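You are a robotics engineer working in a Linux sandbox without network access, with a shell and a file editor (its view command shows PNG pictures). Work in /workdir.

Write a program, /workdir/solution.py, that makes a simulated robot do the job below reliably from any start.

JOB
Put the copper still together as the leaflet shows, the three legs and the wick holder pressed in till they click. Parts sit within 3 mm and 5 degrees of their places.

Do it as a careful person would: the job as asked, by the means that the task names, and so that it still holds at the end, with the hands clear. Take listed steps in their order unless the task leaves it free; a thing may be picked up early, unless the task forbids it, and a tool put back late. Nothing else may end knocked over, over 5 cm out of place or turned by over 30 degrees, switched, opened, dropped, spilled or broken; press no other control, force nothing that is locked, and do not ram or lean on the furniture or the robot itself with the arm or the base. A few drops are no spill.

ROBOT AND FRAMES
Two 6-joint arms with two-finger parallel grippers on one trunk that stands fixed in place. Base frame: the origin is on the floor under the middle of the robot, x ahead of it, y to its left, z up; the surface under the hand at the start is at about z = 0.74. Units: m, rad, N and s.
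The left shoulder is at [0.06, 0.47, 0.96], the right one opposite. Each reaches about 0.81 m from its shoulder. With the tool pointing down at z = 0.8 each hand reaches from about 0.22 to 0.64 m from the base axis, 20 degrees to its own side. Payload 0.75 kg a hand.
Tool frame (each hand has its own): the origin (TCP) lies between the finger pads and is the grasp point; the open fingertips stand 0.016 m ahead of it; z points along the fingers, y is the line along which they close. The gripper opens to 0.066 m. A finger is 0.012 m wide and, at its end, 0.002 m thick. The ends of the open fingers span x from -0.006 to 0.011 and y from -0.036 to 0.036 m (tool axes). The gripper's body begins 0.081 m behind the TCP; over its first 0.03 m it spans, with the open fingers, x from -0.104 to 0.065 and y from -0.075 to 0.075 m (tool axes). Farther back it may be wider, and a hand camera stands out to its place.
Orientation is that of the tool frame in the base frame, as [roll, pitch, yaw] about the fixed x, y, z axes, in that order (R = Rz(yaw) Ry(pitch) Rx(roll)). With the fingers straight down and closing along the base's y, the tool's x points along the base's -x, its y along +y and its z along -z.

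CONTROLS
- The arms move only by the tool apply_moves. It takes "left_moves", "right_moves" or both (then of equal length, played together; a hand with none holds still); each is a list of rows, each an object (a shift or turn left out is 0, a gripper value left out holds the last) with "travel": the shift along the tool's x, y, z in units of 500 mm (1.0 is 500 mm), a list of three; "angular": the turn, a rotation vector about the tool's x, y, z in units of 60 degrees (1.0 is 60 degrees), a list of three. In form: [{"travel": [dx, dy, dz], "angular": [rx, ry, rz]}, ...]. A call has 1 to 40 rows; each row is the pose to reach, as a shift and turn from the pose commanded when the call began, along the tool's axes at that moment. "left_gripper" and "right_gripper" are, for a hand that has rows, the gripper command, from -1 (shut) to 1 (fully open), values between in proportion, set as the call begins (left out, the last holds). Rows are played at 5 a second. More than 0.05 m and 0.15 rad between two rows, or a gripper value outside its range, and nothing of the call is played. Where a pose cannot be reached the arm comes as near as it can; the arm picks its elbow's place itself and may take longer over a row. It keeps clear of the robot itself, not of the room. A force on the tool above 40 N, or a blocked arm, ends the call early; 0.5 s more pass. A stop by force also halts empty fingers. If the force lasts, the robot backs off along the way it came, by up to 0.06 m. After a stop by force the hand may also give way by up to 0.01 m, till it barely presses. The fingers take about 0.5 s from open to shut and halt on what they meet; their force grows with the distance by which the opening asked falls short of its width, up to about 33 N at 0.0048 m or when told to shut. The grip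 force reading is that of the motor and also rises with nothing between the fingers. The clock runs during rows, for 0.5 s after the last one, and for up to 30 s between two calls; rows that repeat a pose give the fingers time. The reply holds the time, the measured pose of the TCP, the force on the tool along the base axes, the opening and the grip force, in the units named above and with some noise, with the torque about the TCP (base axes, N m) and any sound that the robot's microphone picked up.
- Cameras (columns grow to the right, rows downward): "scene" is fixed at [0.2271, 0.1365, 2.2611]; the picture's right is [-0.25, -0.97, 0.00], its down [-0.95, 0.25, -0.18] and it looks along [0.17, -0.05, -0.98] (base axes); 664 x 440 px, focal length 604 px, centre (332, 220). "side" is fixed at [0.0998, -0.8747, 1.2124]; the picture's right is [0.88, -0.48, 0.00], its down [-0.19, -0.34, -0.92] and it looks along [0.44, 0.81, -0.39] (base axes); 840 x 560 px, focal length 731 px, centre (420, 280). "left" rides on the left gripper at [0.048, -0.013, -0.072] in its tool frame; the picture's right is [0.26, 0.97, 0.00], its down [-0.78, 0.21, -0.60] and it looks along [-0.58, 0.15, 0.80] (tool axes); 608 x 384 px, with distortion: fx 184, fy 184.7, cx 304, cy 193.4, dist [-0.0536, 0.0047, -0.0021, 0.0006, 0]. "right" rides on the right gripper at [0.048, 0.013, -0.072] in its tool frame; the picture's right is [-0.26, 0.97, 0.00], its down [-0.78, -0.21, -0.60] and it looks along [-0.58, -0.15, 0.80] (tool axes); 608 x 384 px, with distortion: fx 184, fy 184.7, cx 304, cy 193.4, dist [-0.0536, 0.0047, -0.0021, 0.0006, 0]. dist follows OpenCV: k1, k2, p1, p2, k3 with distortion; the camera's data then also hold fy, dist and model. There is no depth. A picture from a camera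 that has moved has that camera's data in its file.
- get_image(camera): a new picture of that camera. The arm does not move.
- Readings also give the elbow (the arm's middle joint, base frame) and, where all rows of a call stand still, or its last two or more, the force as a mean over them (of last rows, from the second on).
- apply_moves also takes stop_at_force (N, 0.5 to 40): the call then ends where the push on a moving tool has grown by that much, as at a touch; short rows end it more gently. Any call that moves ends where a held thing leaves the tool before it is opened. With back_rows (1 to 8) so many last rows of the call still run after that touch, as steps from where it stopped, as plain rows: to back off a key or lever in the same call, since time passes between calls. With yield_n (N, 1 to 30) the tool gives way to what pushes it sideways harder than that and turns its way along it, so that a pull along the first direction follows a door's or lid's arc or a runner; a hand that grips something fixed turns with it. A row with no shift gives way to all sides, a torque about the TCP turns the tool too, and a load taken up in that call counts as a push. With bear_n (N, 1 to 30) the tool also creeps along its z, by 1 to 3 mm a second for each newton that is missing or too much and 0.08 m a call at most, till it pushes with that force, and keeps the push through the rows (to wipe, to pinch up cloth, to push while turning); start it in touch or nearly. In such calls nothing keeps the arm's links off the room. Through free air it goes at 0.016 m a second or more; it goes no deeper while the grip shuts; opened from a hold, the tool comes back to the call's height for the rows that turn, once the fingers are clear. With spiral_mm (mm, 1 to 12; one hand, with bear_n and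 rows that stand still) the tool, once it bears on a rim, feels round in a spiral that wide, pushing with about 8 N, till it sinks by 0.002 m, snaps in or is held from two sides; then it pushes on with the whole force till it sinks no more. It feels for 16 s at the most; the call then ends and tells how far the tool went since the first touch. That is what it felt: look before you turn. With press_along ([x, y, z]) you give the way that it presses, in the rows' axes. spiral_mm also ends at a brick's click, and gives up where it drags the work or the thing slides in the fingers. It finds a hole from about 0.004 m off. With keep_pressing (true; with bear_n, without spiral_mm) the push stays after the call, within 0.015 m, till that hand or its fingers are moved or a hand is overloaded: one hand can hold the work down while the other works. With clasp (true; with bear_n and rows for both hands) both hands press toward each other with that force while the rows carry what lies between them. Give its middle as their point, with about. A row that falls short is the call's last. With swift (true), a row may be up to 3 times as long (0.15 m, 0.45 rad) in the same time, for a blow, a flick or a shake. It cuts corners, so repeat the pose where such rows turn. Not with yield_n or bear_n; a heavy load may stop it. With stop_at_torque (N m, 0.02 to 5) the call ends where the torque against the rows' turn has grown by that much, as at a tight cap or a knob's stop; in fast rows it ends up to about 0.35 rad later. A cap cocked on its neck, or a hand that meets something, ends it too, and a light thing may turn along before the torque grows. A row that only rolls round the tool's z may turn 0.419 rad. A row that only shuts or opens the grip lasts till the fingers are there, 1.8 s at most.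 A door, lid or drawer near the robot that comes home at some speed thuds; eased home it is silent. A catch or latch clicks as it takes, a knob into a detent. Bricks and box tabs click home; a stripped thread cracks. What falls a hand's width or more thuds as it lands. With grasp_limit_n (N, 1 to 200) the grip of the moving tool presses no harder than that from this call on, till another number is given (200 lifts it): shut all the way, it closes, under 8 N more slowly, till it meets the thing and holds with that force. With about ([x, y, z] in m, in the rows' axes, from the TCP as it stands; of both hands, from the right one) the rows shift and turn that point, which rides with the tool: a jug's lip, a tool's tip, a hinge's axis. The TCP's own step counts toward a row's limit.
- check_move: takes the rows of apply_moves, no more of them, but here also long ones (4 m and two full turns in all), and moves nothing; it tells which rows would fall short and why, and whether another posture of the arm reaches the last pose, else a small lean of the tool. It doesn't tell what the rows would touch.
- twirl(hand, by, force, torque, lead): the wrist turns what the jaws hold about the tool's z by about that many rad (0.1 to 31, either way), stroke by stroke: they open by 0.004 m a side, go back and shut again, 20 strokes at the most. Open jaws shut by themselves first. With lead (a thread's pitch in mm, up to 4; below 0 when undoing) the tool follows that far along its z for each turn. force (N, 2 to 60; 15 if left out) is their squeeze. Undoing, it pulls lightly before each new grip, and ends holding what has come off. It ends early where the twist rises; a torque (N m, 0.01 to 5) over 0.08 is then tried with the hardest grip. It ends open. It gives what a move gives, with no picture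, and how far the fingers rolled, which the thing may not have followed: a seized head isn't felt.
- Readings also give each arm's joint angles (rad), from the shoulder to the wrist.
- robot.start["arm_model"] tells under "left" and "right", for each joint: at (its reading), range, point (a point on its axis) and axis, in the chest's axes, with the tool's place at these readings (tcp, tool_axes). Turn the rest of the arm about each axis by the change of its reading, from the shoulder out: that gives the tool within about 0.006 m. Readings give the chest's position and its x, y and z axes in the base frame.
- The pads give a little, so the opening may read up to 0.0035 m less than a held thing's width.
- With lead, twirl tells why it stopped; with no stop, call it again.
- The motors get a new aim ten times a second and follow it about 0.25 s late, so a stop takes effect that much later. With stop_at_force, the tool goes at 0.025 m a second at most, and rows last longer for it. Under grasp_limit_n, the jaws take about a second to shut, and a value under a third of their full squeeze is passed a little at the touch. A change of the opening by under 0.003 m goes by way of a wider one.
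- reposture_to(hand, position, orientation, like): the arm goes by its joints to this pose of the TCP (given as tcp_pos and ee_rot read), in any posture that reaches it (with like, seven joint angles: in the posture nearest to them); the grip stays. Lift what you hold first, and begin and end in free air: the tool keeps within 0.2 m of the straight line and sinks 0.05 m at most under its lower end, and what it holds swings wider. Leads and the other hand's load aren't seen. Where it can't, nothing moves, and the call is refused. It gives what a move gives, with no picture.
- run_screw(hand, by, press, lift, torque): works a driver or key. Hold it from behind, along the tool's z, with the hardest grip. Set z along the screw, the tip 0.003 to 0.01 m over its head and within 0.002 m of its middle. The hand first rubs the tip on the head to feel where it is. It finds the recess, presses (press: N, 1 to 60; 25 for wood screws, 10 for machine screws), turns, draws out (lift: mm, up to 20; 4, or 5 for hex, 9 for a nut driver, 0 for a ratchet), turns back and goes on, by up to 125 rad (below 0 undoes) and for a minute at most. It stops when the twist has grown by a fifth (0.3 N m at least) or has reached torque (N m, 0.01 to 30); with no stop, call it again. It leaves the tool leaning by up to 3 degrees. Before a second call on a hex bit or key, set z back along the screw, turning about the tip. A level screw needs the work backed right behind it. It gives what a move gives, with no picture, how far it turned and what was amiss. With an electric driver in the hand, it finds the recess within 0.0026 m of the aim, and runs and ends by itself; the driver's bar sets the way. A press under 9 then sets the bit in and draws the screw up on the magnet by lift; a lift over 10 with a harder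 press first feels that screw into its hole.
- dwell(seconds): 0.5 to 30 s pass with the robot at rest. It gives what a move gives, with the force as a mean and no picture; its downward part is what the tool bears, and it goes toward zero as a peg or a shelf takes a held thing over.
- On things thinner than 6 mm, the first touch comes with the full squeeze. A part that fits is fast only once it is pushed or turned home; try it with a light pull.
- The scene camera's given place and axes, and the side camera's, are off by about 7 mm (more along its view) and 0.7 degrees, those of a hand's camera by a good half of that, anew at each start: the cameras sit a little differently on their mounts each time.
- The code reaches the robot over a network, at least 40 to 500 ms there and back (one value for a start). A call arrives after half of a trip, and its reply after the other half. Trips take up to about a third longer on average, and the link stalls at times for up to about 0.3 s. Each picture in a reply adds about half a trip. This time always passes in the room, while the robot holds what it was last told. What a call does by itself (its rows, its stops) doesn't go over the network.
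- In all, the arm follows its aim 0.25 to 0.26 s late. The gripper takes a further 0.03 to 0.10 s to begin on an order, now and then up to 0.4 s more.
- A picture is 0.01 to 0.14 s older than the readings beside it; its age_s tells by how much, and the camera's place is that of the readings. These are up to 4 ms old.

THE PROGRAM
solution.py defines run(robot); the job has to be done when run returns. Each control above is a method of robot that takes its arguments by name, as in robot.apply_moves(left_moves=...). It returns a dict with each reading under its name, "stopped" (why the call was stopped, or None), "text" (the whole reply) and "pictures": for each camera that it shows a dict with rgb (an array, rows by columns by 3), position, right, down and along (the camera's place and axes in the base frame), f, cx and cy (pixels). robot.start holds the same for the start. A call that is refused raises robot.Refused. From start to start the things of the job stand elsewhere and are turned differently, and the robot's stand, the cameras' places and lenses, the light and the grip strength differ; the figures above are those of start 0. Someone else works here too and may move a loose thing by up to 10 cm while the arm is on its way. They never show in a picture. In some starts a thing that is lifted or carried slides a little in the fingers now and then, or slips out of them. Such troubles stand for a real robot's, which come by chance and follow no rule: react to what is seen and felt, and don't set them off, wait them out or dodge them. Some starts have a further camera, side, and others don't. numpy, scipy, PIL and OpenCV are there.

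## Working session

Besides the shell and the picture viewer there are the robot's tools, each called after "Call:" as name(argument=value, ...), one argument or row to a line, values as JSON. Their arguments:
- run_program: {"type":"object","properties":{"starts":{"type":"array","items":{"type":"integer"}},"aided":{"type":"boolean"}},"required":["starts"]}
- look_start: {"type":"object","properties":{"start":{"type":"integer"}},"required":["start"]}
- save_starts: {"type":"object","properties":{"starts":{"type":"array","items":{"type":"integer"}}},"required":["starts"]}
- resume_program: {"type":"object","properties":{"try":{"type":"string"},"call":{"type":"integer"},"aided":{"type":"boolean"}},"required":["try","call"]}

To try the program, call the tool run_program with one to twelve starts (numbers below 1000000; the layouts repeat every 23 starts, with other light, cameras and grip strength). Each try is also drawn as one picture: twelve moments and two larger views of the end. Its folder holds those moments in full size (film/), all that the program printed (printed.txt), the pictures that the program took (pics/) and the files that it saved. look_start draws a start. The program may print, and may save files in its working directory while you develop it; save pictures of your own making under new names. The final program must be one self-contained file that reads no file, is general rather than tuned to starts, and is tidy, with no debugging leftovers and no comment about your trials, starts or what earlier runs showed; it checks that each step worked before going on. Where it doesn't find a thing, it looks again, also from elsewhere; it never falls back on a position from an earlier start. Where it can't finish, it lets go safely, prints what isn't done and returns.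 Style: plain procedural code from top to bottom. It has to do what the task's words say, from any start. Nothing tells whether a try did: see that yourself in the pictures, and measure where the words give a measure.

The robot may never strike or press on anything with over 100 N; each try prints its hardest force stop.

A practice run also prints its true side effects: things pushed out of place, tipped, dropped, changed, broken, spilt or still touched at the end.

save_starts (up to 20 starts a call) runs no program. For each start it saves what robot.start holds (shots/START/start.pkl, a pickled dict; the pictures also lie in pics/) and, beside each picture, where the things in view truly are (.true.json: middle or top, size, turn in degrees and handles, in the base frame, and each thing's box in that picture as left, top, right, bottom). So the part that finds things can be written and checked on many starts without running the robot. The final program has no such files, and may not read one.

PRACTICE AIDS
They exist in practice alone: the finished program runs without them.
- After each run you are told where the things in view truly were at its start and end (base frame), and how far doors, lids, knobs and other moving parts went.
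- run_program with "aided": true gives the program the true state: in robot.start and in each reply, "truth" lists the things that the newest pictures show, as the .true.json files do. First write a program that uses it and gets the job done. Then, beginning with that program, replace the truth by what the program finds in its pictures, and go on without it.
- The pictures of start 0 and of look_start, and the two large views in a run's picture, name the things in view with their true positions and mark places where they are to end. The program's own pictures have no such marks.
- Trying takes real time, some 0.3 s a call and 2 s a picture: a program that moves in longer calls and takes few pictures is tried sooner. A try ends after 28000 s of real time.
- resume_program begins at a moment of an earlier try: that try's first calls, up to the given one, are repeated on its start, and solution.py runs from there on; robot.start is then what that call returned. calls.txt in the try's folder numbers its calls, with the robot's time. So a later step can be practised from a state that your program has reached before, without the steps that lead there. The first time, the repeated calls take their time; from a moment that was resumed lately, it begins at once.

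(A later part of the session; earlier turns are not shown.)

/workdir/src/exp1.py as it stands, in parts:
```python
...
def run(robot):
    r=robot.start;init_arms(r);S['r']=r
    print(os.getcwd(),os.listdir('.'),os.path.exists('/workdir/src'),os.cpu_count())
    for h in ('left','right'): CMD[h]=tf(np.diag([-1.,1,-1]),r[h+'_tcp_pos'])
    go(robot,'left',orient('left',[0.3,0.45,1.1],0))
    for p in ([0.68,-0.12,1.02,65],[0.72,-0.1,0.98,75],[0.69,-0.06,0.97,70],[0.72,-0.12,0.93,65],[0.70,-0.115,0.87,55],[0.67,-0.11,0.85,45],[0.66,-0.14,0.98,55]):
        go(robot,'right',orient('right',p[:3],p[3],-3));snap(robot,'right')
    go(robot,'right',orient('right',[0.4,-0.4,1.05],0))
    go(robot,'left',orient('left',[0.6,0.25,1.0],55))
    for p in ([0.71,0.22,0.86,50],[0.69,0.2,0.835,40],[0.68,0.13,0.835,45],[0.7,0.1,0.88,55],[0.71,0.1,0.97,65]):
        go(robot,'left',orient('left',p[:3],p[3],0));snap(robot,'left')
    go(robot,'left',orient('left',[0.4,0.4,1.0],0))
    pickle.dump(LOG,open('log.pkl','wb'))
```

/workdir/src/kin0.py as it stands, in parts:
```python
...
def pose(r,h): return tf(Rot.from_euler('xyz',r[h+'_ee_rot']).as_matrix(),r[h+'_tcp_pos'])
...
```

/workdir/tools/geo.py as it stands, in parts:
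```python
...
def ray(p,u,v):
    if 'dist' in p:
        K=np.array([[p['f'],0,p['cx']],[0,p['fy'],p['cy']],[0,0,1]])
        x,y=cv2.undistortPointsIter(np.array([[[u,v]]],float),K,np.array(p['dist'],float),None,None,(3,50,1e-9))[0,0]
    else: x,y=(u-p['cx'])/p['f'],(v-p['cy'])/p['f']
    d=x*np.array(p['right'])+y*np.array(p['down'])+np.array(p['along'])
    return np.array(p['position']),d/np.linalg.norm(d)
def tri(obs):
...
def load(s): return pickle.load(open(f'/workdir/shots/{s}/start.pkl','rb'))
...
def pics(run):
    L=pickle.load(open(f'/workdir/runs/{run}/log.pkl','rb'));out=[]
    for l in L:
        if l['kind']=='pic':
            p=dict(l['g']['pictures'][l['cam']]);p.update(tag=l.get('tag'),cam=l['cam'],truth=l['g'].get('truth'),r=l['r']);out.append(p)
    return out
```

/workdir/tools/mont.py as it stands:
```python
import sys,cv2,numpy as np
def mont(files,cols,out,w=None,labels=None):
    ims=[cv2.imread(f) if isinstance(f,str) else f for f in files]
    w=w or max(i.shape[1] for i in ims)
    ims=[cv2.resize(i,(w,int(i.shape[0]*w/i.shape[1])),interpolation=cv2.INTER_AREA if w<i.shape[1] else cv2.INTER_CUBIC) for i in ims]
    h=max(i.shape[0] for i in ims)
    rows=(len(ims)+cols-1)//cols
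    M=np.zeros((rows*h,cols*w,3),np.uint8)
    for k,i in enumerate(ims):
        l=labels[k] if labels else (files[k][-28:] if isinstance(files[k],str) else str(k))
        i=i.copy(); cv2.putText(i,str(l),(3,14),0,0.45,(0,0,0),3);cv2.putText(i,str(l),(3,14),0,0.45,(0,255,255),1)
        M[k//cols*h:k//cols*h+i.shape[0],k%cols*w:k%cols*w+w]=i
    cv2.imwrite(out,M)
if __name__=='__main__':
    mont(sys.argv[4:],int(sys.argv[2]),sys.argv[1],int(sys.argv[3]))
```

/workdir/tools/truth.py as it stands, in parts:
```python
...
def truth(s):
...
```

```bash
cd /workdir
cat > src/a_geom.py <<'E'
import cv2
import numpy as np
from scipy.spatial import ConvexHull

MM = 0.001
TABLE = 0.74
EYE = np.eye(4)
X, Y, Z = np.eye(3)


# ---------------------------------------------------------------- poses

def unit(v):
    return v / (np.linalg.norm(v, axis=-1, keepdims=True) + 1e-12)


def cross(a, b):
    return np.stack([a[..., 1] * b[..., 2] - a[..., 2] * b[..., 1], a[..., 2] * b[..., 0] - a[..., 0] * b[..., 2],
                     a[..., 0] * b[..., 1] - a[..., 1] * b[..., 0]], -1)


def rot(w):
    return cv2.Rodrigues(np.asarray(w, float))[0]


def rotvec(R):
    w = np.array([R[2, 1] - R[1, 2], R[0, 2] - R[2, 0], R[1, 0] - R[0, 1]]) / 2
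    return w if R.trace() > 2.9999 else cv2.Rodrigues(np.ascontiguousarray(R))[0][:, 0]


def frame(p=(0, 0, 0), R=None):
    T = np.eye(4)
    T[:3, 3] = p
    if R is not None:
        T[:3, :3] = R
    return T


def inv(T):
    return frame(-T[:3, :3].T @ T[:3, 3], T[:3, :3].T)


def apply(T, P):
    return np.asarray(P) @ T[:3, :3].T + T[:3, 3]


def turn_about(point, w):
    R = rot(w)
    return frame(point - R @ point, R)


def screw(twist):
    """The rigid motion of a twist (shift of the origin, turn)."""
    v, w = twist[:3], twist[3:]
    a = max(np.linalg.norm(w), 1e-4)
    wv = cross(w, v)
    return frame(v + (1 - np.cos(a)) / a ** 2 * wv + (a - np.sin(a)) / a ** 3 * cross(w, wv), rot(w))


def angle(a, b):
    return np.arctan2(np.linalg.norm(cross(a, b), axis=-1), np.sum(a * b, axis=-1))


def swing(a, b):
    """The shortest turn that takes direction a to direction b."""
    axis = cross(a, b)
    if np.linalg.norm(axis) < 1e-9:
        axis = cross(a, X if abs(a[0]) < 0.9 else Y)
    return rot(unit(axis) * angle(a, b))


def heading(v):
    return np.arctan2(v[1], v[0])


def level(a):
    return np.array([np.cos(a), np.sin(a), 0.0])


def wrap(a):
    return (a + np.pi) % (2 * np.pi) - np.pi


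def at(x=0.0, y=0.0, z=0.0, yaw=0.0):
    """A frame from millimetres and degrees."""
    return frame(np.array([x, y, z]) * MM, rot(Z * np.radians(yaw)))


# ---------------------------------------------------------------- solids

COPPER, BRASS, GREEN, STEEL, WHITE, BROWN, WALNUT, PINE, DARK, FINGER, NOTHING = range(11)


def lathe(rows, place=EYE, drawn=True):
    """A turned solid. Rows are (radius, height[, material from here on]) in mm, anticlockwise round its section."""
    P = np.array([row[:2] for row in rows], float) * MM
    stuff = []
    for row in rows:
        stuff.append(row[2] if len(row) > 2 else stuff[-1])
    stuff = np.array(stuff)
    step = np.roll(P, -1, 0) - P
    normal = unit(np.c_[step[:, 1], -step[:, 0]])
    crease = (np.sum(normal * np.roll(normal, 1, 0), 1) < 0.8) | (stuff != np.roll(stuff, 1))
    middle = np.array([0, 0, (P[:, 1].min() + P[:, 1].max()) / 2])
    return dict(kind='lathe', P=P, step=step, normal=normal, crease=crease, stuff=stuff, place=place, drawn=drawn,
                face=np.flatnonzero(2 * P[:, 0] + step[:, 0] > 0), hides=True,
                middle=apply(place, middle), radius=np.hypot(P[:, 0], P[:, 1] - middle[2]).max())


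def tube(a, b, radius, stuff):
    a, b = np.array(a, float), np.array(b, float)
    length = np.linalg.norm(b - a)
    solid = lathe([(0, 0, stuff), (radius, 0), (radius, length), (0, length)], frame(a * MM, swing(Z, unit(b - a))))
    solid['crease'][:] = False
    solid['ends'] = False
    return solid


def hull(points, stuff, drawn=True, hides=True):
    """A convex solid from its corners in mm."""
    P = np.array(points, float) * MM
    H = ConvexHull(P)
    lines = []
    for i, corners in enumerate(H.simplices):
        for k, j in enumerate(H.neighbors[i]):
            if j > i and H.equations[i, :3] @ H.equations[j, :3] < 0.99999:
                lines.append([*P[np.delete(corners, k)], H.equations[i, :3], H.equations[j, :3]])
    middle = (P.min(0) + P.max(0)) / 2
    return dict(kind='hull', P=P, planes=np.unique(H.equations.round(7), axis=0), lines=np.array(lines), stuff=stuff,
                place=EYE, drawn=drawn, hides=hides, middle=middle, radius=np.linalg.norm(P - middle, axis=1).max())


def block(xs, ys, zs, stuff, **more):
    return hull([(x, y, z) for x in xs for y in ys for z in zs], stuff, **more)


def mark(points, normal=Z):
    """A closed line drawn on a flat face, such as the mouth of a hole."""
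    P = np.array(points, float) * MM
    lines = np.array([[a, b, normal, normal] for a, b in zip(P, np.roll(P, -1, 0))])
    return dict(kind='mark', P=P, lines=lines, place=EYE, drawn=True, hides=False, middle=P.mean(0),
                radius=np.linalg.norm(P - P.mean(0), axis=1).max())


def mouth(x, y, z, radius):
    solid = lathe([(radius, z, DARK), (radius + 0.01, z), (radius, z + 0.01)], at(x, y))
    solid.update(hides=False, crease=np.array([True, False, False]), ends=False, face=np.array([], int))
    return solid


def pierce(solid, origin, rays):
    """Distance along each ray to the solid, and the material there (solid's own frame)."""
    if solid['kind'] == 'hull':
        planes = solid['planes']
        rate = rays @ planes[:, :3].T + 1e-12
        t = -(planes[:, :3] @ origin + planes[:, 3]) / rate
        near = np.where(rate < 0, t, -np.inf).max(1)
        far = np.where(rate > 0, t, np.inf).min(1)
        return np.where((near < far) & (near > 0), near, np.inf), np.full(len(rays), solid['stuff'])
    k = solid['face']
    P, step, (nr, nz) = solid['P'][k], solid['step'][k], solid['normal'][k].T
    c = nr * P[:, 0] + nz * (P[:, 1] - origin[2])
    flat, dot, dz = rays[:, :1] ** 2 + rays[:, 1:2] ** 2, rays[:, :2] @ origin[:2, None], rays[:, 2:]
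    home = origin[:2] @ origin[:2]
    A = nr ** 2 * flat - (nz * dz) ** 2 + 1e-14
    B = nr ** 2 * dot + nz * c * dz
    root = B ** 2 - A * (nr ** 2 * home - c ** 2)
    t = (-B - np.sign(nr) * np.sqrt(np.maximum(root, 0))) / A
    r = np.sqrt(np.maximum(home + t * (2 * dot + t * flat), 0)) - P[:, 0]
    z = origin[2] + t * dz - P[:, 1]
    along = (r * step[:, 0] + z * step[:, 1]) / np.sum(step ** 2, 1)
    t = np.where((root > -1e-12) & (t > 0) & (np.abs(along - 0.5) <= 0.5) & (np.abs(r * nr + z * nz) < 1e-5), t, np.inf)
    return t.min(1), solid['stuff'][k][t.argmin(1)]


def cast(bodies, origin, rays):
    """For each ray: distance, material and index of the first body that it meets. A body is (solids, pose)."""
    depth, stuff, which = np.full(len(rays), np.inf), np.full(len(rays), NOTHING), np.full(len(rays), -1)
    for i, (solids, T) in enumerate(bodies):
        o, d = (origin - T[:3, 3]) @ T[:3, :3], rays @ T[:3, :3]
        for solid in solids:
            if not solid['hides']:
                continue
            to = solid['middle'] - o
            gap = to @ to - solid['radius'] ** 2
            near = np.flatnonzero(d @ to > np.sqrt(gap)) if gap > 0 else np.arange(len(d))
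            if len(near):
                S = solid['place']
                t, s = pierce(solid, (o - S[:3, 3]) @ S[:3, :3], d[near] @ S[:3, :3])
                first = t < depth[near]
                depth[near[first]], stuff[near[first]], which[near[first]] = t[first], s[first], i
    return depth, stuff, which


def spread(counts):
    """For runs of the given lengths: the run of each sample and its fraction along that run."""
    run = np.repeat(np.arange(len(counts)), counts)
    return run, (np.arange(len(run)) - (np.cumsum(counts) - counts)[run] + 0.5) / counts[run]


def outline(solid, eye, spacing):
    """Points on the creases and outlines that face an eye (solid's own frame), their tangents and which are outlines."""
    if solid['kind'] != 'lathe':
        a, b, n1, n2 = solid['lines'].transpose(1, 0, 2)
        f1, f2 = np.sum(n1 * (eye - a), 1) > 0, np.sum(n2 * (eye - a), 1) > 0
        sharp = (np.sum(n1 * n2, 1) < 0.8) | (solid['kind'] == 'mark')
        keep = (f1 != f2) | (f1 & sharp)
        a, b, rim = a[keep], b[keep], (f1 != f2)[keep]
        run, u = spread(np.round(np.linalg.norm(b - a, axis=1) / spacing).astype(int))
        return a[run] + u[:, None] * (b - a)[run], unit(b - a)[run], rim[run]
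    P, step, (nr, nz) = solid['P'], solid['step'], solid['normal'].T
    out, toward = np.hypot(eye[0], eye[1]) + 1e-9, heading(eye)
    lean = nz * (eye[2] - P[:, 1]) - nr * P[:, 0]
    k, u = spread(np.where(P[:, 0] > 0, np.maximum(8, np.round(2 * np.pi * P[:, 0] / spacing)), 0).astype(int))
    phi = 2 * np.pi * u
    f1, f2 = (nr[j] * out * np.cos(phi) + lean[j] > 0 for j in (k, k - 1))
    convex = (np.roll(nr, 1) * nz - np.roll(nz, 1) * nr)[k] > 0
    rim = (f1 != f2) & convex & solid.get('ends', True)
    keep = rim | (solid['crease'][k] & ((f1 & f2) | (len(solid['face']) == 0)))
    k, phi, rim = k[keep], phi[keep] + toward, rim[keep]
    c, s = np.cos(phi), np.sin(phi)
    points, tangents = [np.c_[P[k, 0] * c, P[k, 0] * s, P[k, 1]]], [np.c_[-s, c, 0 * c]]
    sides = np.array([j for j in solid['face'] if nr[j] > 0.05 and abs(lean[j]) < nr[j] * out], int)
    j, u = spread(np.round(np.linalg.norm(step[sides], axis=1) / spacing + 0.1).astype(int))
    j = sides[j]
    for sign in (1, -1):
        phi = toward + sign * np.arccos(-lean[j] / (nr[j] * out))
        c, s, (r, z) = np.cos(phi), np.sin(phi), (P[j] + u[:, None] * step[j]).T
        points.append(np.c_[r * c, r * s, z])
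        tangents.append(unit(np.c_[step[j, 0] * c, step[j, 0] * s, step[j, 1]]))
    return np.vstack(points), np.vstack(tangents), np.r_[rim, np.ones(2 * len(j), bool)]
E
cat > src/c_fit.py <<'E'


# ---------------------------------------------------------------- pictures

def make_view(picture):
    axes = np.array([picture['right'], picture['down'], picture['along']], float).T
    u, _, vt = np.linalg.svd(axes)
    rgb = np.asarray(picture['rgb'], np.float32)
    r, g, b = rgb.transpose(2, 0, 1)
    tones = np.dstack([(r + g + b) / 3, 1.3 * (r - g), 0.8 * (g - b)])
    return dict(T=frame(picture['position'], u @ vt), f=np.array([picture['f'], picture.get('fy', picture['f'])]),
                c=np.array([picture['cx'], picture['cy']]) - 0.5, dist=np.array(picture.get('dist', np.zeros(5)), float),
                rgb=rgb, tones=cv2.GaussianBlur(tones, (0, 0), 0.6), size=np.array(rgb.shape[1::-1]))


def pixels(view, P):
    """Where points given in the camera's own frame fall in its picture."""
    depth = np.maximum(P[..., 2], 1e-3)
    x, y = P[..., 0] / depth, P[..., 1] / depth
    k1, k2, p1, p2, k3 = view['dist']
    r = np.minimum(x * x + y * y, 9)
    grow = 1 + r * (k1 + r * (k2 + r * k3))
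    return np.stack([x * grow + 2 * p1 * x * y + p2 * (r + 2 * x * x),
                     y * grow + p1 * (r + 2 * y * y) + 2 * p2 * x * y], -1) * view['f'] + view['c']


def project(view, P):
    return pixels(view, apply(inv(view['T']), P))


def rays_of(view, uv):
    K = np.array([[view['f'][0], 0, view['c'][0]], [0, view['f'][1], view['c'][1]], [0, 0, 1]])
    xy = cv2.undistortPointsIter(np.asarray(uv, float).reshape(-1, 1, 2), K, view['dist'], None, None, (1, 20, 0))[:, 0]
    return unit(np.c_[xy, np.ones(len(xy))]) @ view['T'][:3, :3].T


def inside(view, uv, margin=3):
    return np.all((uv > margin) & (uv < view['size'] - 1 - margin), axis=-1)


def sample(image, uv):
    uv = uv.astype(np.float32)
    return cv2.remap(image, uv[..., 0], uv[..., 1], cv2.INTER_LINEAR, borderMode=cv2.BORDER_REPLICATE)


def edges_in(view, bodies, names, spacing=3.0):
    """The edges of the named bodies that this view should show. bodies maps each name to (solids, pose)."""
    eye, order = view['T'][:3, 3], list(bodies)
    points, tangents, rims, owners = [np.zeros((0, 3))], [np.zeros((0, 3))], [np.zeros(0, bool)], [np.zeros(0, int)]
    for name in names:
        solids, T = bodies[name]
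        for solid in solids:
            to = apply(T, solid['middle']) - eye
            if solid['drawn'] and to @ view['T'][:3, 2] > -solid['radius']:
                S = T @ solid['place']
                p, t, rim = outline(solid, apply(inv(S), eye), spacing * max(np.linalg.norm(to), 0.06) / view['f'][0])
                points.append(apply(S, p))
                tangents.append(t @ S[:3, :3].T)
                rims.append(rim)
                owners.append(np.full(len(p), order.index(name)))
    P, tangent, rim, owner = np.vstack(points), np.vstack(tangents), np.concatenate(rims), np.concatenate(owners)
    uv = project(view, P)
    ray, reach = unit(P - eye), np.linalg.norm(P - eye, axis=1)
    side = cross(ray, tangent)
    keep = inside(view, uv) & (ray @ view['T'][:3, 2] > 0.3) & (np.linalg.norm(side, axis=1) > 0.25)
    P, tangent, rim, owner, uv, ray, reach, side = (a[keep] for a in (P, tangent, rim, owner, uv, ray, reach, side))
    side = unit(side) * 0.8 / view['f'][0]
    depth, stuff, which = (a.reshape(2, -1) for a in cast(bodies.values(), eye, unit(np.vstack([ray - side, ray + side]))))
    slack = 0.3 * MM + reach / view['f'][0]
    keep = (depth.max(0) > reach - slack) & ~np.any((which != owner) & (depth < reach - 3 * slack), 0)
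    keep &= np.any(which == owner, 0)
    along = unit(project(view, P + 1e-4 * tangent) - uv)
    normal = along[:, ::-1] * [-1, 1]
    normal *= np.sign(np.sum(normal * (project(view, P + side * reach[:, None]) - uv), 1))[:, None]
    found = dict(P=P, uv=uv, normal=normal, rim=rim, owner=owner, stuff=stuff.T, own=(which == owner).T)
    return {key: value[keep] for key, value in found.items()}


def edge_peaks(view, edges, width):
    """Across each edge sample, the places and strengths of the picture's edges."""
    step = 0.5 if width < 7 else 1.0
    offsets = np.arange(-width - 2 * step, width + 2.1 * step, step)
    normal = edges['normal'][:, None]
    line = edges['uv'][:, None] + offsets[:, None] * normal
    before, on, after = (sample(view['tones'], line + k * normal[..., ::-1] * [-1, 1]) for k in (-1.2, 0, 1.2))
    mean = (before + on + after) / 3
    across = np.sum((mean[:, 2:] - mean[:, :-2]) ** 2, -1) / (2 * step) ** 2
    skew = np.sum((after - before)[:, 1:-1] ** 2, -1) / 2.4 ** 2
    g = np.sqrt(across)
    a, b, c = g[:, :-2], g[:, 1:-1], g[:, 2:]
    strength = np.where((b > a) & (b >= c), (across / (across + 6 * skew + 30))[:, 1:-1], 0)
    place = offsets[2:-2] + step * np.clip((c - a) / (2 * (2 * b - a - c) + 1e-6), -0.5, 0.5)
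    best = np.argsort(-strength, 1)[:, :5]
    return np.take_along_axis(place, best, 1), np.take_along_axis(strength, best, 1)


def freedom(names, pivot, shifts=(), turns=()):
    """Ways in which the named bodies or views may move together, each as a twist of one standard deviation."""
    twists = [np.r_[v, 0, 0, 0] for v in shifts] + [np.r_[cross(pivot, np.asarray(w)), w] for w in turns]
    return [(names, twist) for twist in twists]


def fit(views, bodies, names, freedoms, widths=(10, 5, 3), hidden=None):
    """Moves bodies and views within their freedoms till the named bodies' edges lie on the pictures' edges.

    Returns the new views and bodies and, for each name, the edge samples' count and how well they matched (0 to 1).
    """
    order = list(bodies)
    basis = {name: np.zeros((6, len(freedoms))) for name in order + list(views)}
    for k, (moved, twist) in enumerate(freedoms):
        for name in moved:
            basis[name][:, k] = twist
    moving = [name for name in basis if basis[name].any()]
    first = {**{name: T for name, (_, T) in bodies.items()}, **{name: view['T'] for name, view in views.items()}}
    z = np.zeros(len(freedoms))
    spread_of = np.eye(len(z))
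    bases = np.array([basis[name] for name in order])
    for width in widths:
        rows, places, strengths, owners = [], [], [], []
        for key, view in views.items():
            edges = edges_in(view, bodies, names, 2.5 if width < 7 else 4)
            if len(edges['P']):
                P, normal = edges['P'], edges['normal']
                grad = np.stack([np.sum((project(view, P + 1e-5 * e) - edges['uv']) * normal, 1) for e in np.eye(3)], 1) * 1e5
                rows.append(np.einsum('ni,nik->nk', np.c_[grad, cross(P, grad)], (bases - basis[key])[edges['owner']]))
                place, strength = edge_peaks(view, edges, width)
                places.append(place)
                strengths.append(strength)
                owners.append(edges['owner'])
        if not rows:
            return dict(views=views, bodies=bodies, match={name: (0, 0.0) for name in names}, z=z, spread=spread_of, score=0)
        J, place, strength, owner = np.vstack(rows), np.vstack(places), np.vstack(strengths), np.concatenate(owners)
        dz = np.zeros(len(z))
        for sigma in np.geomspace(width / 2.2, max(0.55, width / 6), 7):
            miss = place - (J @ dz)[:, None]
            like = strength * np.exp(-0.5 * (miss / sigma) ** 2)
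            share = like / (like.sum(1, keepdims=True) + 0.15)
            weight = 0.25 / sigma ** 2
            info = weight * (J.T * share.sum(1)) @ J + np.eye(len(z))
            dz += 1.3 * np.linalg.solve(info, weight * J.T @ np.sum(share * miss, 1) - z - dz)
        z += dz
        spread_of = np.linalg.inv(info)
        poses = {name: screw(basis[name] @ z) @ first[name] for name in moving}
        views = {key: dict(view, T=poses.get(key, view['T'])) for key, view in views.items()}
        bodies = {name: (solids, poses.get(name, T)) for name, (solids, T) in bodies.items()}
    hit = np.max(strength * np.exp(-0.5 * ((place - (J @ dz)[:, None]) / 0.8) ** 2), 1)
    match = {name: (int(np.sum(owner == order.index(name))), float(np.sum(hit[owner == order.index(name)])
             / max(1, np.sum(owner == order.index(name))))) for name in names}
    return dict(views=views, bodies=bodies, match=match, z=z, spread=spread_of, basis=basis,
                score=float(0.25 * np.sum(np.log((hit + 0.15) / 0.35)) - z @ z / 2))
E
cat > src/shapes_dev.py <<'E'
# parametrised shapes for measuring
import json,os
PAR=dict(
 burner=dict(sh=26,nr=11,nz=33,hr=7,hi=6,hz=37),
 wick=dict(pr=6,z1=8,z2=18,tr=3.6,z3=21,wr=3,R=11.8),
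 thermo=dict(sr=2.5,z1=12),
 grid=dict(t=1.5,sr=3,z1=14,kr=7),
 column=dict(sr=25.3,z1=8,ir=25.8,R=28.4),
 pot=dict(fr=27,fz=4,r1=35,r2=40,r3=42,r4=41,r5=37,r6=30,cz=54,cr=29,ir=26),
 onion=dict(sr=25.3,z1=8,r0=27,r1=30.5,r2=31.5,r3=29,r4=23,r5=14,nz=41,nr=9.5,hr=6.5,hi=5),
 funnel=dict(sr=4,z1=12,z2=28,ir=16.5,cr=5),
 cooler=dict(sr=4,z0=10,R=29,b0=42,b1=45,ir=27.5,br=27),
 coil=dict(R=23.5,ir=16,top=56,cr=9.5,cz=72,hr=6.5,hi=5,z0=0.5),
 bottle=dict(sh=41,r1=15,z1=47,nz=50,nr=9,hr=6),
 leg=dict(pr=5.5,z1=12,z2=77,tr=4,gap=45),
 ring=dict(R=54,ir=30,hR=43,hr=5,a0=90,ox=0,oy=0),
 bracket=dict(ir=30,t=7,w=11,hw=5.5,nw=7),
 base=dict(h=24,bx=-70,by=0,br=25,hR=43,hr=6,a0=90,cx=75,cy=0,cr=19,px=75,py=52,pw=8,pz=150,tw=5,lx0=-12,lx1=55,ly0=-58,ly1=-44),
 pipe=dict(ax=-72.5,bx=72.5,z1=42,z2=70.5,tr=7,hr=3.5,r=6,x1=-35,h0=56,h1=56,x2=62,h2=30,h3=20,er=7.5,ez=10,pr=4.5,pz=32),
)
if os.path.exists('/workdir/par.json'):
    for k,v in json.load(open('/workdir/par.json')).items(): PAR[k].update({a:b for a,b in v.items() if a in PAR[k]})
def build(n,q=None):
    class p: pass
    for k,v in (q or PAR[n]).items(): setattr(p,k,v)
    if n=='burner': return [lathe([(0,0,STEEL),(23,0),(24,1),(24,p.sh),(p.nr,p.nz),(p.nr,38),(p.hr,38),(p.hi,p.hz),(p.hi,26),(0,26)])]
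    if n=='wick': return [lathe([(0,0,BRASS),(p.pr-1,0),(p.pr,1),(p.pr,p.z1),(p.R,p.z1),(p.R,p.z2),(p.tr,p.z2),(p.tr,p.z3),(p.wr,p.z3,WHITE),(p.wr,27),(p.wr-1,28),(0,28)])]
    if n=='thermo': return [lathe([(0,0,STEEL),(p.sr,0),(p.sr,p.z1),(15,p.z1),(15,23,WHITE),(0,23)])]
    if n=='grid': return [lathe([(0,0,STEEL),(25,0),(25,p.t),(p.sr,p.t),(p.sr,p.z1),(p.kr,p.z1),(p.kr,25),(p.kr-1,26),(0,26)])]
    if n=='column': return [lathe([(p.sr-3,0,BRASS),(p.sr-0.8,0),(p.sr,0.8),(p.sr,p.z1,COPPER),(p.R,p.z1),(p.R,46),(p.ir,46),(p.ir,p.z1+2,BRASS),(p.sr-3,p.z1)])]
    if n=='pot': return [lathe([(0,0,COPPER),(p.fr,0),(p.fr,p.fz),(p.r1,11),(p.r2,20),(p.r3,29),(p.r4,37),(p.r5,45),(p.r6,p.cz-0.5),(p.cr,p.cz,BRASS),(p.cr,70),(p.ir,70),(p.ir,p.cz+1,COPPER),(p.r3-3,29),(p.fr,5),(0,5)])]
    if n=='onion': return [lathe([(0,0,BRASS),(p.sr-0.8,0),(p.sr,0.8),(p.sr,p.z1,COPPER),(p.r0,p.z1+0.1),(p.r1,14),(p.r2,20),(p.r3,26),(p.r4,32),(p.r5,37.5),(p.nr,p.nz,BRASS),(p.nr,53),(p.hr,53),(p.hi,51.5),(p.hi,40),(0,40)])]
    if n=='funnel': return [lathe([(0,0,WHITE),(p.sr,0),(p.sr,p.z1),(p.cr,p.z1+0.1),(19,p.z2),(19,36),(p.ir,36),(p.ir,p.z2+1),(0,p.z1+1)])]
    if n=='cooler': return [lathe([(0,0,COPPER),(p.sr,0),(p.sr,p.z0),(p.br,p.z0),(p.R,p.z0+2),(p.R,p.b0,BRASS),(33,p.b0),(33,p.b1),(p.R,p.b1,COPPER),(p.R,78),(p.ir,78),(p.ir,p.z0+2),(0,p.z0+2)])]
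    if n=='coil': return [lathe([(p.ir+2,p.z0,COPPER),(p.R-3,p.z0),(p.R-1,p.z0+1),(p.R,p.z0+3),(p.R,p.top-3),(p.R-1,p.top-1),(p.R-3,p.top),(p.ir+3,p.top),(p.ir+1,p.top-1),(p.ir,p.top-3),(p.ir,3)]),lathe([(0,p.cz-4,COPPER),(4,p.cz-4,BRASS),(p.cr,p.cz),(p.cr,88),(p.hr,88),(p.hi,86.5),(p.hi,p.cz+2),(0,p.cz+2)])]
    if n=='bottle': return [lathe([(0,0,BROWN),(17,0),(18,1),(18,p.sh),(p.r1,p.z1),(p.nr,p.nz),(p.nr,60),(p.hr,60),(p.hr,45),(0,45)])]
    if n=='leg': return [lathe([(0,0,STEEL),(p.pr-1,0),(p.pr,1),(p.pr,p.z1,GREEN),(8,p.z1),(8,p.z2),(p.tr,p.z2,STEEL),(p.tr,85.5),(p.tr-1.5,87),(0,87)])]
    if n=='ring': return [lathe([(p.ir,0,GREEN),(p.R,0),(p.R,5),(p.ir,5)],at(p.ox,p.oy))]+[mouth(p.ox+p.hR*np.cos(a),p.oy+p.hR*np.sin(a),5,p.hr) for a in np.radians(p.a0+np.arange(3)*120)]
    if n=='bracket':
        y=63-p.w
        return [lathe([(p.ir,0,GREEN),(36,0),(36,p.t),(p.ir,p.t)]),block((-p.w,p.w),(y-p.w,63),(0,30),GREEN),block((-p.nw,p.nw),(33,y-p.w+2),(0,p.t),GREEN,drawn=False),mark([(a*p.hw,y+b*p.hw,30) for a,b in ((1,1),(1,-1),(-1,-1),(-1,1))])]
    if n=='base':
        return [block((-135,135),(-66,66),(0,p.h),WALNUT),mouth(p.bx,p.by,p.h,p.br),mouth(p.cx,p.cy,p.h,p.cr),block((p.px-p.pw,p.px+p.pw),(p.py-p.pw,p.py+p.pw),(p.h,p.pz),BRASS),block((p.px-p.tw,p.px+p.tw),(p.py-p.tw,p.py+p.tw),(p.pz,174),BRASS),
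            mark([(p.lx0,p.ly0,p.h),(p.lx1,p.ly0,p.h),(p.lx1,p.ly1,p.h),(p.lx0,p.ly1,p.h)])]+[mouth(p.bx+p.hR*np.cos(a),p.by+p.hR*np.sin(a),p.h,p.hr) for a in np.radians(p.a0+np.arange(3)*120)]
    if n=='pipe':
        return [lathe([(0,p.pz,BRASS),(p.pr,p.pz),(p.pr,p.z1),(8.5,p.z1),(8.5,p.z1+3),(p.tr,p.z1+3,COPPER),(p.tr,p.z2),(p.hr,p.z2),(p.hr,p.z2-12),(0,p.z2-12)],at(p.ax)),
            lathe([(0,0,BRASS),(p.pr,0),(p.pr,p.ez),(8.5,p.ez),(8.5,p.ez+3),(p.r,p.ez+3,COPPER),(p.r,p.h3),(0,p.h3)],at(p.bx)),
            tube((p.ax+4,0,p.h0),(p.x1,0,p.h1),p.r,COPPER),tube((p.x1,0,p.h1),(p.x2,0,p.h2),p.r,COPPER),tube((p.x2,0,p.h2),(p.bx,0,p.h3),p.r,COPPER)]
FULL={'still base':'base','spirit burner':'burner','pot ring':'ring','copper pot':'pot','herb grid':'grid','herb column':'column','onion head':'onion','catch bottle':'bottle','porcelain funnel':'funnel','cooler bracket':'bracket','cooling pot':'cooler','cooling coil':'coil','swan neck pipe':'pipe','thermometer':'thermo','wick holder':'wick','stand leg':'leg'}
def true_pose(t):
    n=FULL[t['name']];T=frame(t['centre'],rot(Z*np.radians(t['yaw'])))
    return T@frame([0,-0.0135 if n=='bracket' else 0,-t['size'][2]/2])
E
cat > tools/dev.py <<'E'
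import sys,pickle,json,glob,time
sys.path[:0]=['/workdir/tools','/workdir/src']
from geo import pics,load
from mont import mont
for f in ('a_geom','c_fit','shapes_dev'): exec(compile(open(f'/workdir/src/{f}.py').read(),f,'exec'))
np.set_printoptions(precision=2,suppress=True,linewidth=170)
def overlay(view,bodies,names,centre,size,n=300,gamma=0.8,spacing=2.5):
    e=edges_in(view,bodies,names,spacing);c=project(view,np.array(centre));r=size/2/np.linalg.norm(centre-view['T'][:3,3])*view['f'][0]
    r=max(r,np.abs(project(view,centre+np.eye(3)*size/2.4)-c).max())
    s=n/(2*r);flip=-1 if view['T'][2,1]>0 else 1
    M=np.array([[s*flip,0,n/2-s*flip*c[0]],[0,s*flip,n/2-s*flip*c[1]]])
    im=cv2.warpAffine((255*(view['rgb'][...,::-1]/255)**gamma).astype(np.uint8),M,(n,n),flags=cv2.INTER_CUBIC)
    for u in e['uv']@M[:,:2].T+M[:,2]: cv2.circle(im,(int(u[0]*16),int(u[1]*16)),14,(255,60,0),-1,cv2.LINE_AA,4)
    return im
E
cat > tools/m1.py <<'E'
from dev import *
# fit each visible upright part separately in each close-up (camera free), keep as start for shape measuring
out=[]
for run in ('006_start24','006_start2'):
  for k,p in enumerate(pics(run)[2:]):
    v=make_view(p);B={FULL[t['name']]:(build(FULL[t['name']]),true_pose(t)) for t in p['truth'] if t['tilt']==0}
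    if 'leg' in B:
        for i in (1,2): B[f'leg{i}']=(B['leg'][0],B['leg'][1]@at(45*i))
    o=v['T'][:3,3];best=None;rng=np.random.default_rng(0);t0=time.time()
    fr=freedom(['c'],o,np.eye(3)*0.006,np.eye(3)*0.04)
    for i in range(8):
        w=rng.normal(size=3)*0.035*(i>0)
        r=fit({'c':dict(v,T=turn_about(o,w)@v['T'])},B,list(B),fr,(16,10,5,3))
        if best is None or r['score']>best['score']: best=r
    v2=best['views']['c'];D=inv(v['T'])@v2['T']
    out.append(dict(run=run,k=k,T=v2['T'],score=best['score'],match=best['match']))
    if k%8==0: print(run,k,p['tag'],round(best['score']),D[:3,3]*1e3,np.degrees(rotvec(D[:3,:3])),round(time.time()-t0,1),flush=True)
pickle.dump(out,open('cams.pkl','wb'))
E
export OPENBLAS_NUM_THREADS=1; time python3 tools/m1.py
```

```text
006_start24 0 still base -3 [-1.31 -0.95  3.26] [-1.17  0.54  0.88] 1.2
006_start24 8 pot ring -11 [-0.36  2.64  0.52] [0.84 1.82 1.  ] 1.4
006_start24 16 herb column 49 [-4.4   0.35  2.49] [-1.53  0.26  0.07] 0.7
006_start24 24 stand leg -8 [-3.08  5.7   1.19] [2.27 3.05 0.55] 1.2
006_start24 32 catch bottle -59 [0.33 7.87 0.64] [ 0.7  -0.56  2.16] 0.9
006_start24 40 cooling pot -20 [2.32 8.56 3.55] [-0.32 -1.37  2.42] 1.2
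006_start24 48 swan neck pipe -3 [-1.27  5.24  1.68] [ 0.31 -0.99  2.54] 1.1
006_start2 0 still base -20 [ 0.1  -6.7  -1.04] [ 0.05 -0.79 -1.57] 0.9
006_start2 8 copper pot -1 [ 0.16  2.94 -6.28] [ 0.52 -0.87  1.12] 1.3
006_start2 16 thermometer -12 [ 1.42  1.04 -5.61] [ 0.49 -0.78  1.2 ] 0.8
006_start2 24 stand leg 38 [-12.92  -6.5   -1.83] [-1.46  1.88  2.16] 0.6
006_start2 32 onion head -25 [-2.1  -4.46 -2.54] [-2.7   1.47 -1.06] 1.0
006_start2 40 cooler bracket 73 [ 1.77 -0.8   1.49] [-0.75  1.31 -1.25] 1.1
006_start2 48 swan neck pipe 40 [-1.12  0.79  0.89] [ 0.86  0.99 -1.08] 0.6
real	1m49.062s
user	1m42.852s
sys	0m2.145s
```

```bash
cd /workdir; cat > tools/m2.py <<'E'
from dev import *
C=pickle.load(open('cams.pkl','rb'));P={r:pics(r)[2:] for r in ('006_start24','006_start2')}
ims=[];lab=[];N=int(sys.argv[2]);S=int(sys.argv[3])
for n in sys.argv[1].split(','):
    c=[]
    for a in C:
        p=P[a['run']][a['k']]
        if FULL[p['tag']]!=n: continue
        v=dict(make_view(p),T=a['T']);B=a.get('B') or {FULL[t['name']]:true_pose(t) for t in p['truth'] if t['tilt']==0}
        if n not in B: continue
        B={k:(build(k.rstrip('12')),T) for k,T in B.items()}
        t=[t for t in p['truth'] if t['name']==p['tag']][0];size=max(t['size'])*1.2+0.008;ce=np.array(t['centre'])
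        if n=='base': ce=ce-[0,0,0.04];size=0.24
        c.append((v,B,ce,size,a))
    for i in np.unique(np.linspace(0,len(c)-1,N).round().astype(int)):
        v,B,ce,size,a=c[i];ims.append(overlay(v,B,[n],ce,size,S));lab.append(f"{a['run'][9:]}/{a['k']} {n}")
mont(ims,N if len(sys.argv)<5 else int(sys.argv[4]),'v/a.png',S,lab)
E
python3 tools/m2.py base,ring,pipe 4 440 && echo ok
```

```text
ok
```

View /workdir/v/a.png

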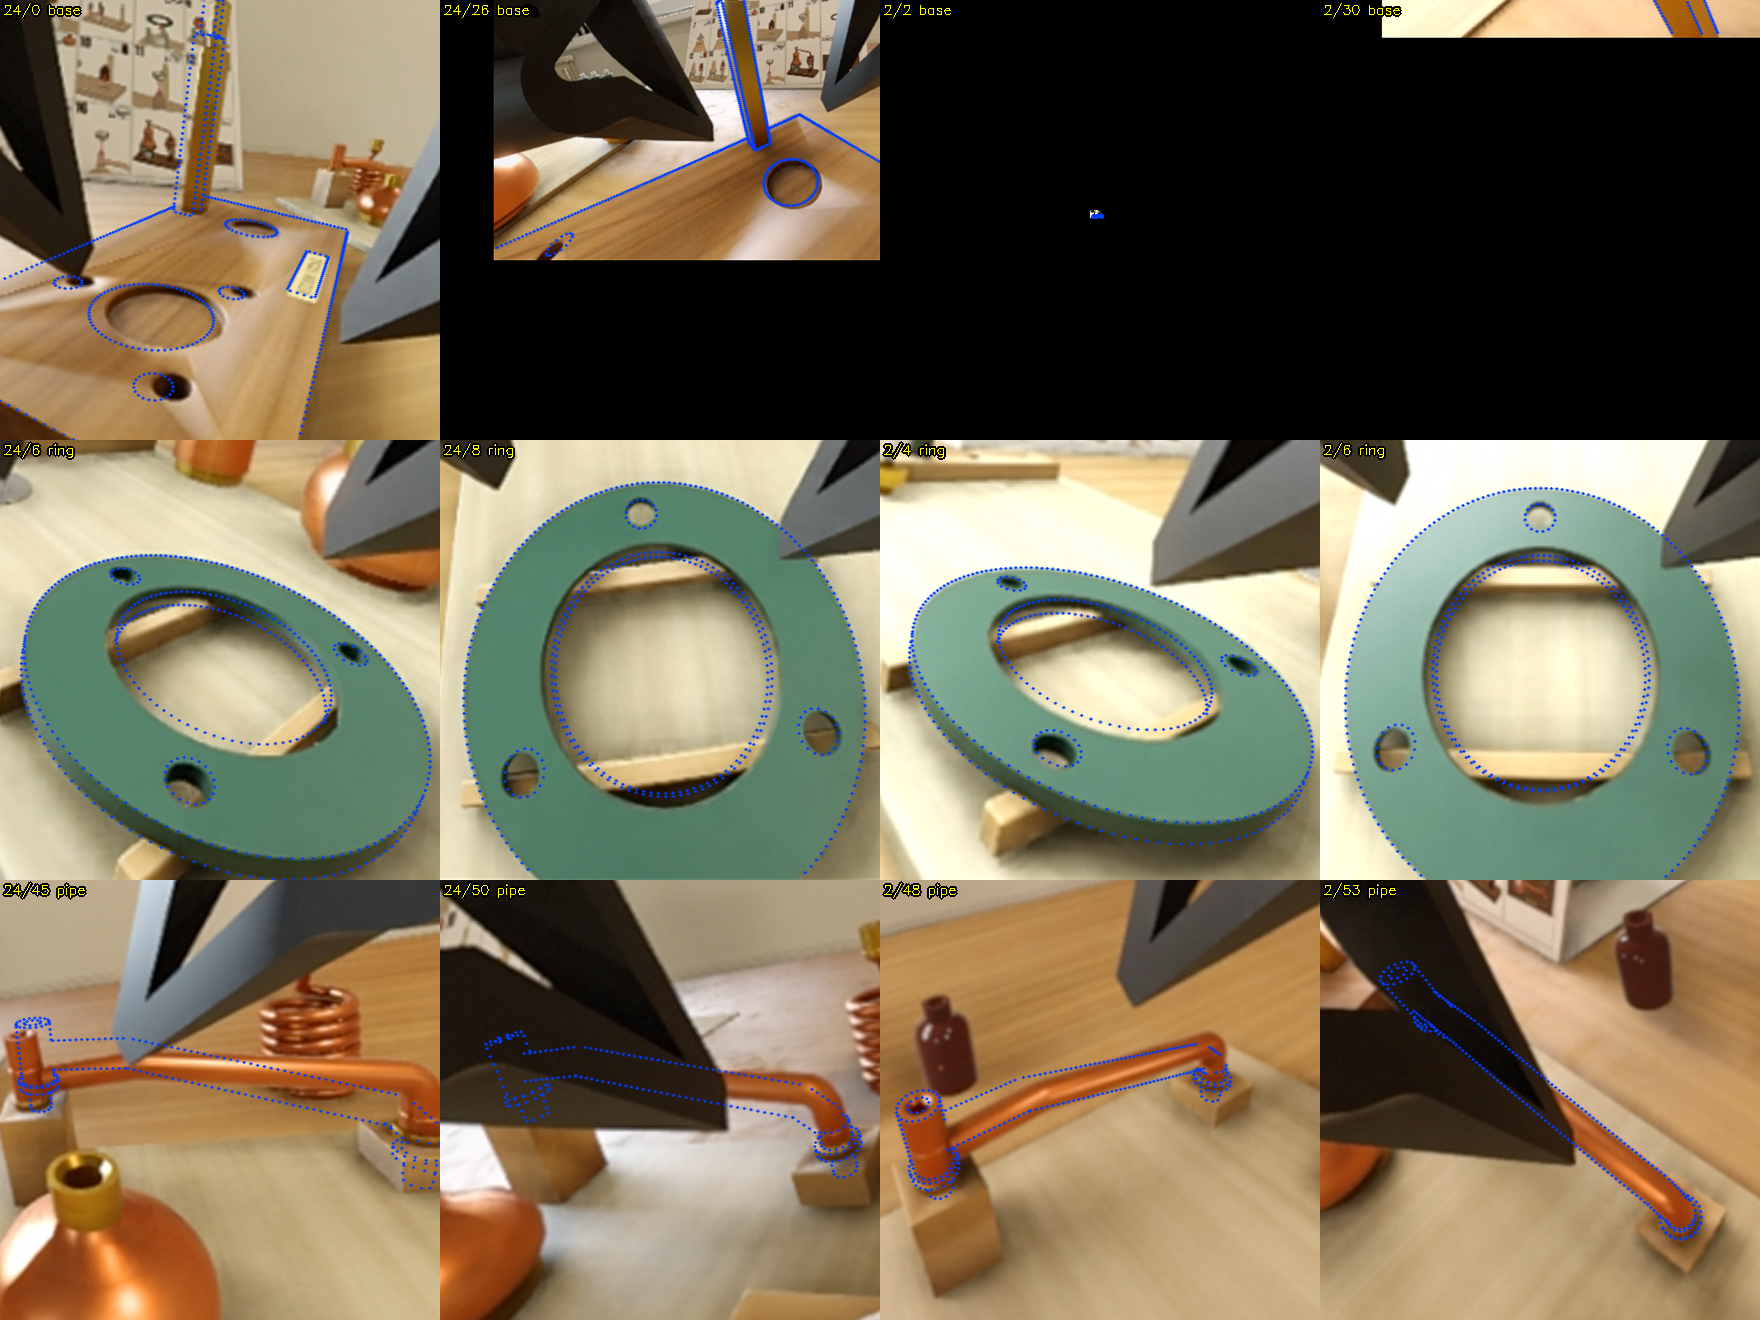

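```bash
cd /workdir; cat >> tools/dev.py <<'E'
def rect(view,T,u0,u1,v0,v1,res,a=X,b=Y,o=(0,0,0),grid=10,gamma=0.8):
    u,v=np.meshgrid(np.arange(u0,u1,res),np.arange(v1,v0,-res))
    im=sample(view['rgb'][...,::-1].copy(),project(view,apply(T,(np.array(o)+u[...,None]*a+v[...,None]*b)*MM)))
    im=(255*(im/255)**gamma).astype(np.uint8)
    for x in range(int(np.ceil(u0/grid))*grid,int(u1),grid):
        for y in range(int(np.ceil(v0/grid))*grid,int(v1),grid):
            big=x%(5*grid)==0 and y%(5*grid)==0;p=(int((x-u0)/res),int((v1-y)/res));cv2.circle(im,p,2 if big else 1,(255,0,0),-1)
            if big: cv2.putText(im,f'{x},{y}',(p[0]+2,p[1]-3),0,0.35,(255,0,0),1)
    return im
E
python3 - <<'E'
import sys; sys.path[:0]=['tools']
from dev import *
C={(a['run'],a['k']):a for a in pickle.load(open('cams.pkl','rb'))};P={r:pics(r) for r in ('006_start24','006_start2')}
def V(r,k): p=P[r][k+2];return dict(make_view(p),T=C[r,k]['T']),{FULL[t['name']]:true_pose(t) for t in p['truth']}
ims=[]
for r,k in (('006_start24',45),('006_start2',49)):
    v,B=V(r,k);ims.append(rect(v,B['pipe'],-100,100,-10,90,0.25,X,Z))
for r,k,n,z in (('006_start24',2,'base',24),('006_start24',26,'base',24)):
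    v,B=V(r,k);ims.append(rect(v,B[n],-150,150,-75,75,0.375,o=(0,0,z)))
mont(ims,2,'v/a.png',800)
ims=[]
for s in (22,):
  p=load(s)['pictures']['scene'];v=make_view(p)
  from truth import truth
  B={FULL[t['name']]:true_pose(t) for t in truth(s).values() if t['tilt']==0};B={k:(build(k),T) for k,T in B.items()}
  v=fit({'c':v},B,list(B),freedom(['c'],v['T'][:3,3],np.eye(3)*0.007,np.eye(3)*0.012),(12,8,5,3))['views']['c']
p=P['006_start2'][0];v=make_view(p);B={FULL[t['name']]:true_pose(t) for t in p['truth'] if t['tilt']==0};B={k:(build(k),T) for k,T in B.items()}
v=fit({'c':v},B,list(B),freedom(['c'],v['T'][:3,3],np.eye(3)*0.007,np.eye(3)*0.012),(12,8,5,3))['views']['c']
for n,z in (('ring',-9),('pipe',-3)):
    T=B[n][1];ims.append(rect(v,T,-170,230,-110,290,0.5,o=(0,0,z)) if n=='ring' else rect(v,T,-200,200,-330,70,0.5,o=(0,0,z)))
mont(ims,2,'v/b.png',800)
cv2.imwrite('v/a.png',np.vstack([cv2.imread('v/a.png'),cv2.imread('v/b.png')]))
E
```

```text
(no output)
```

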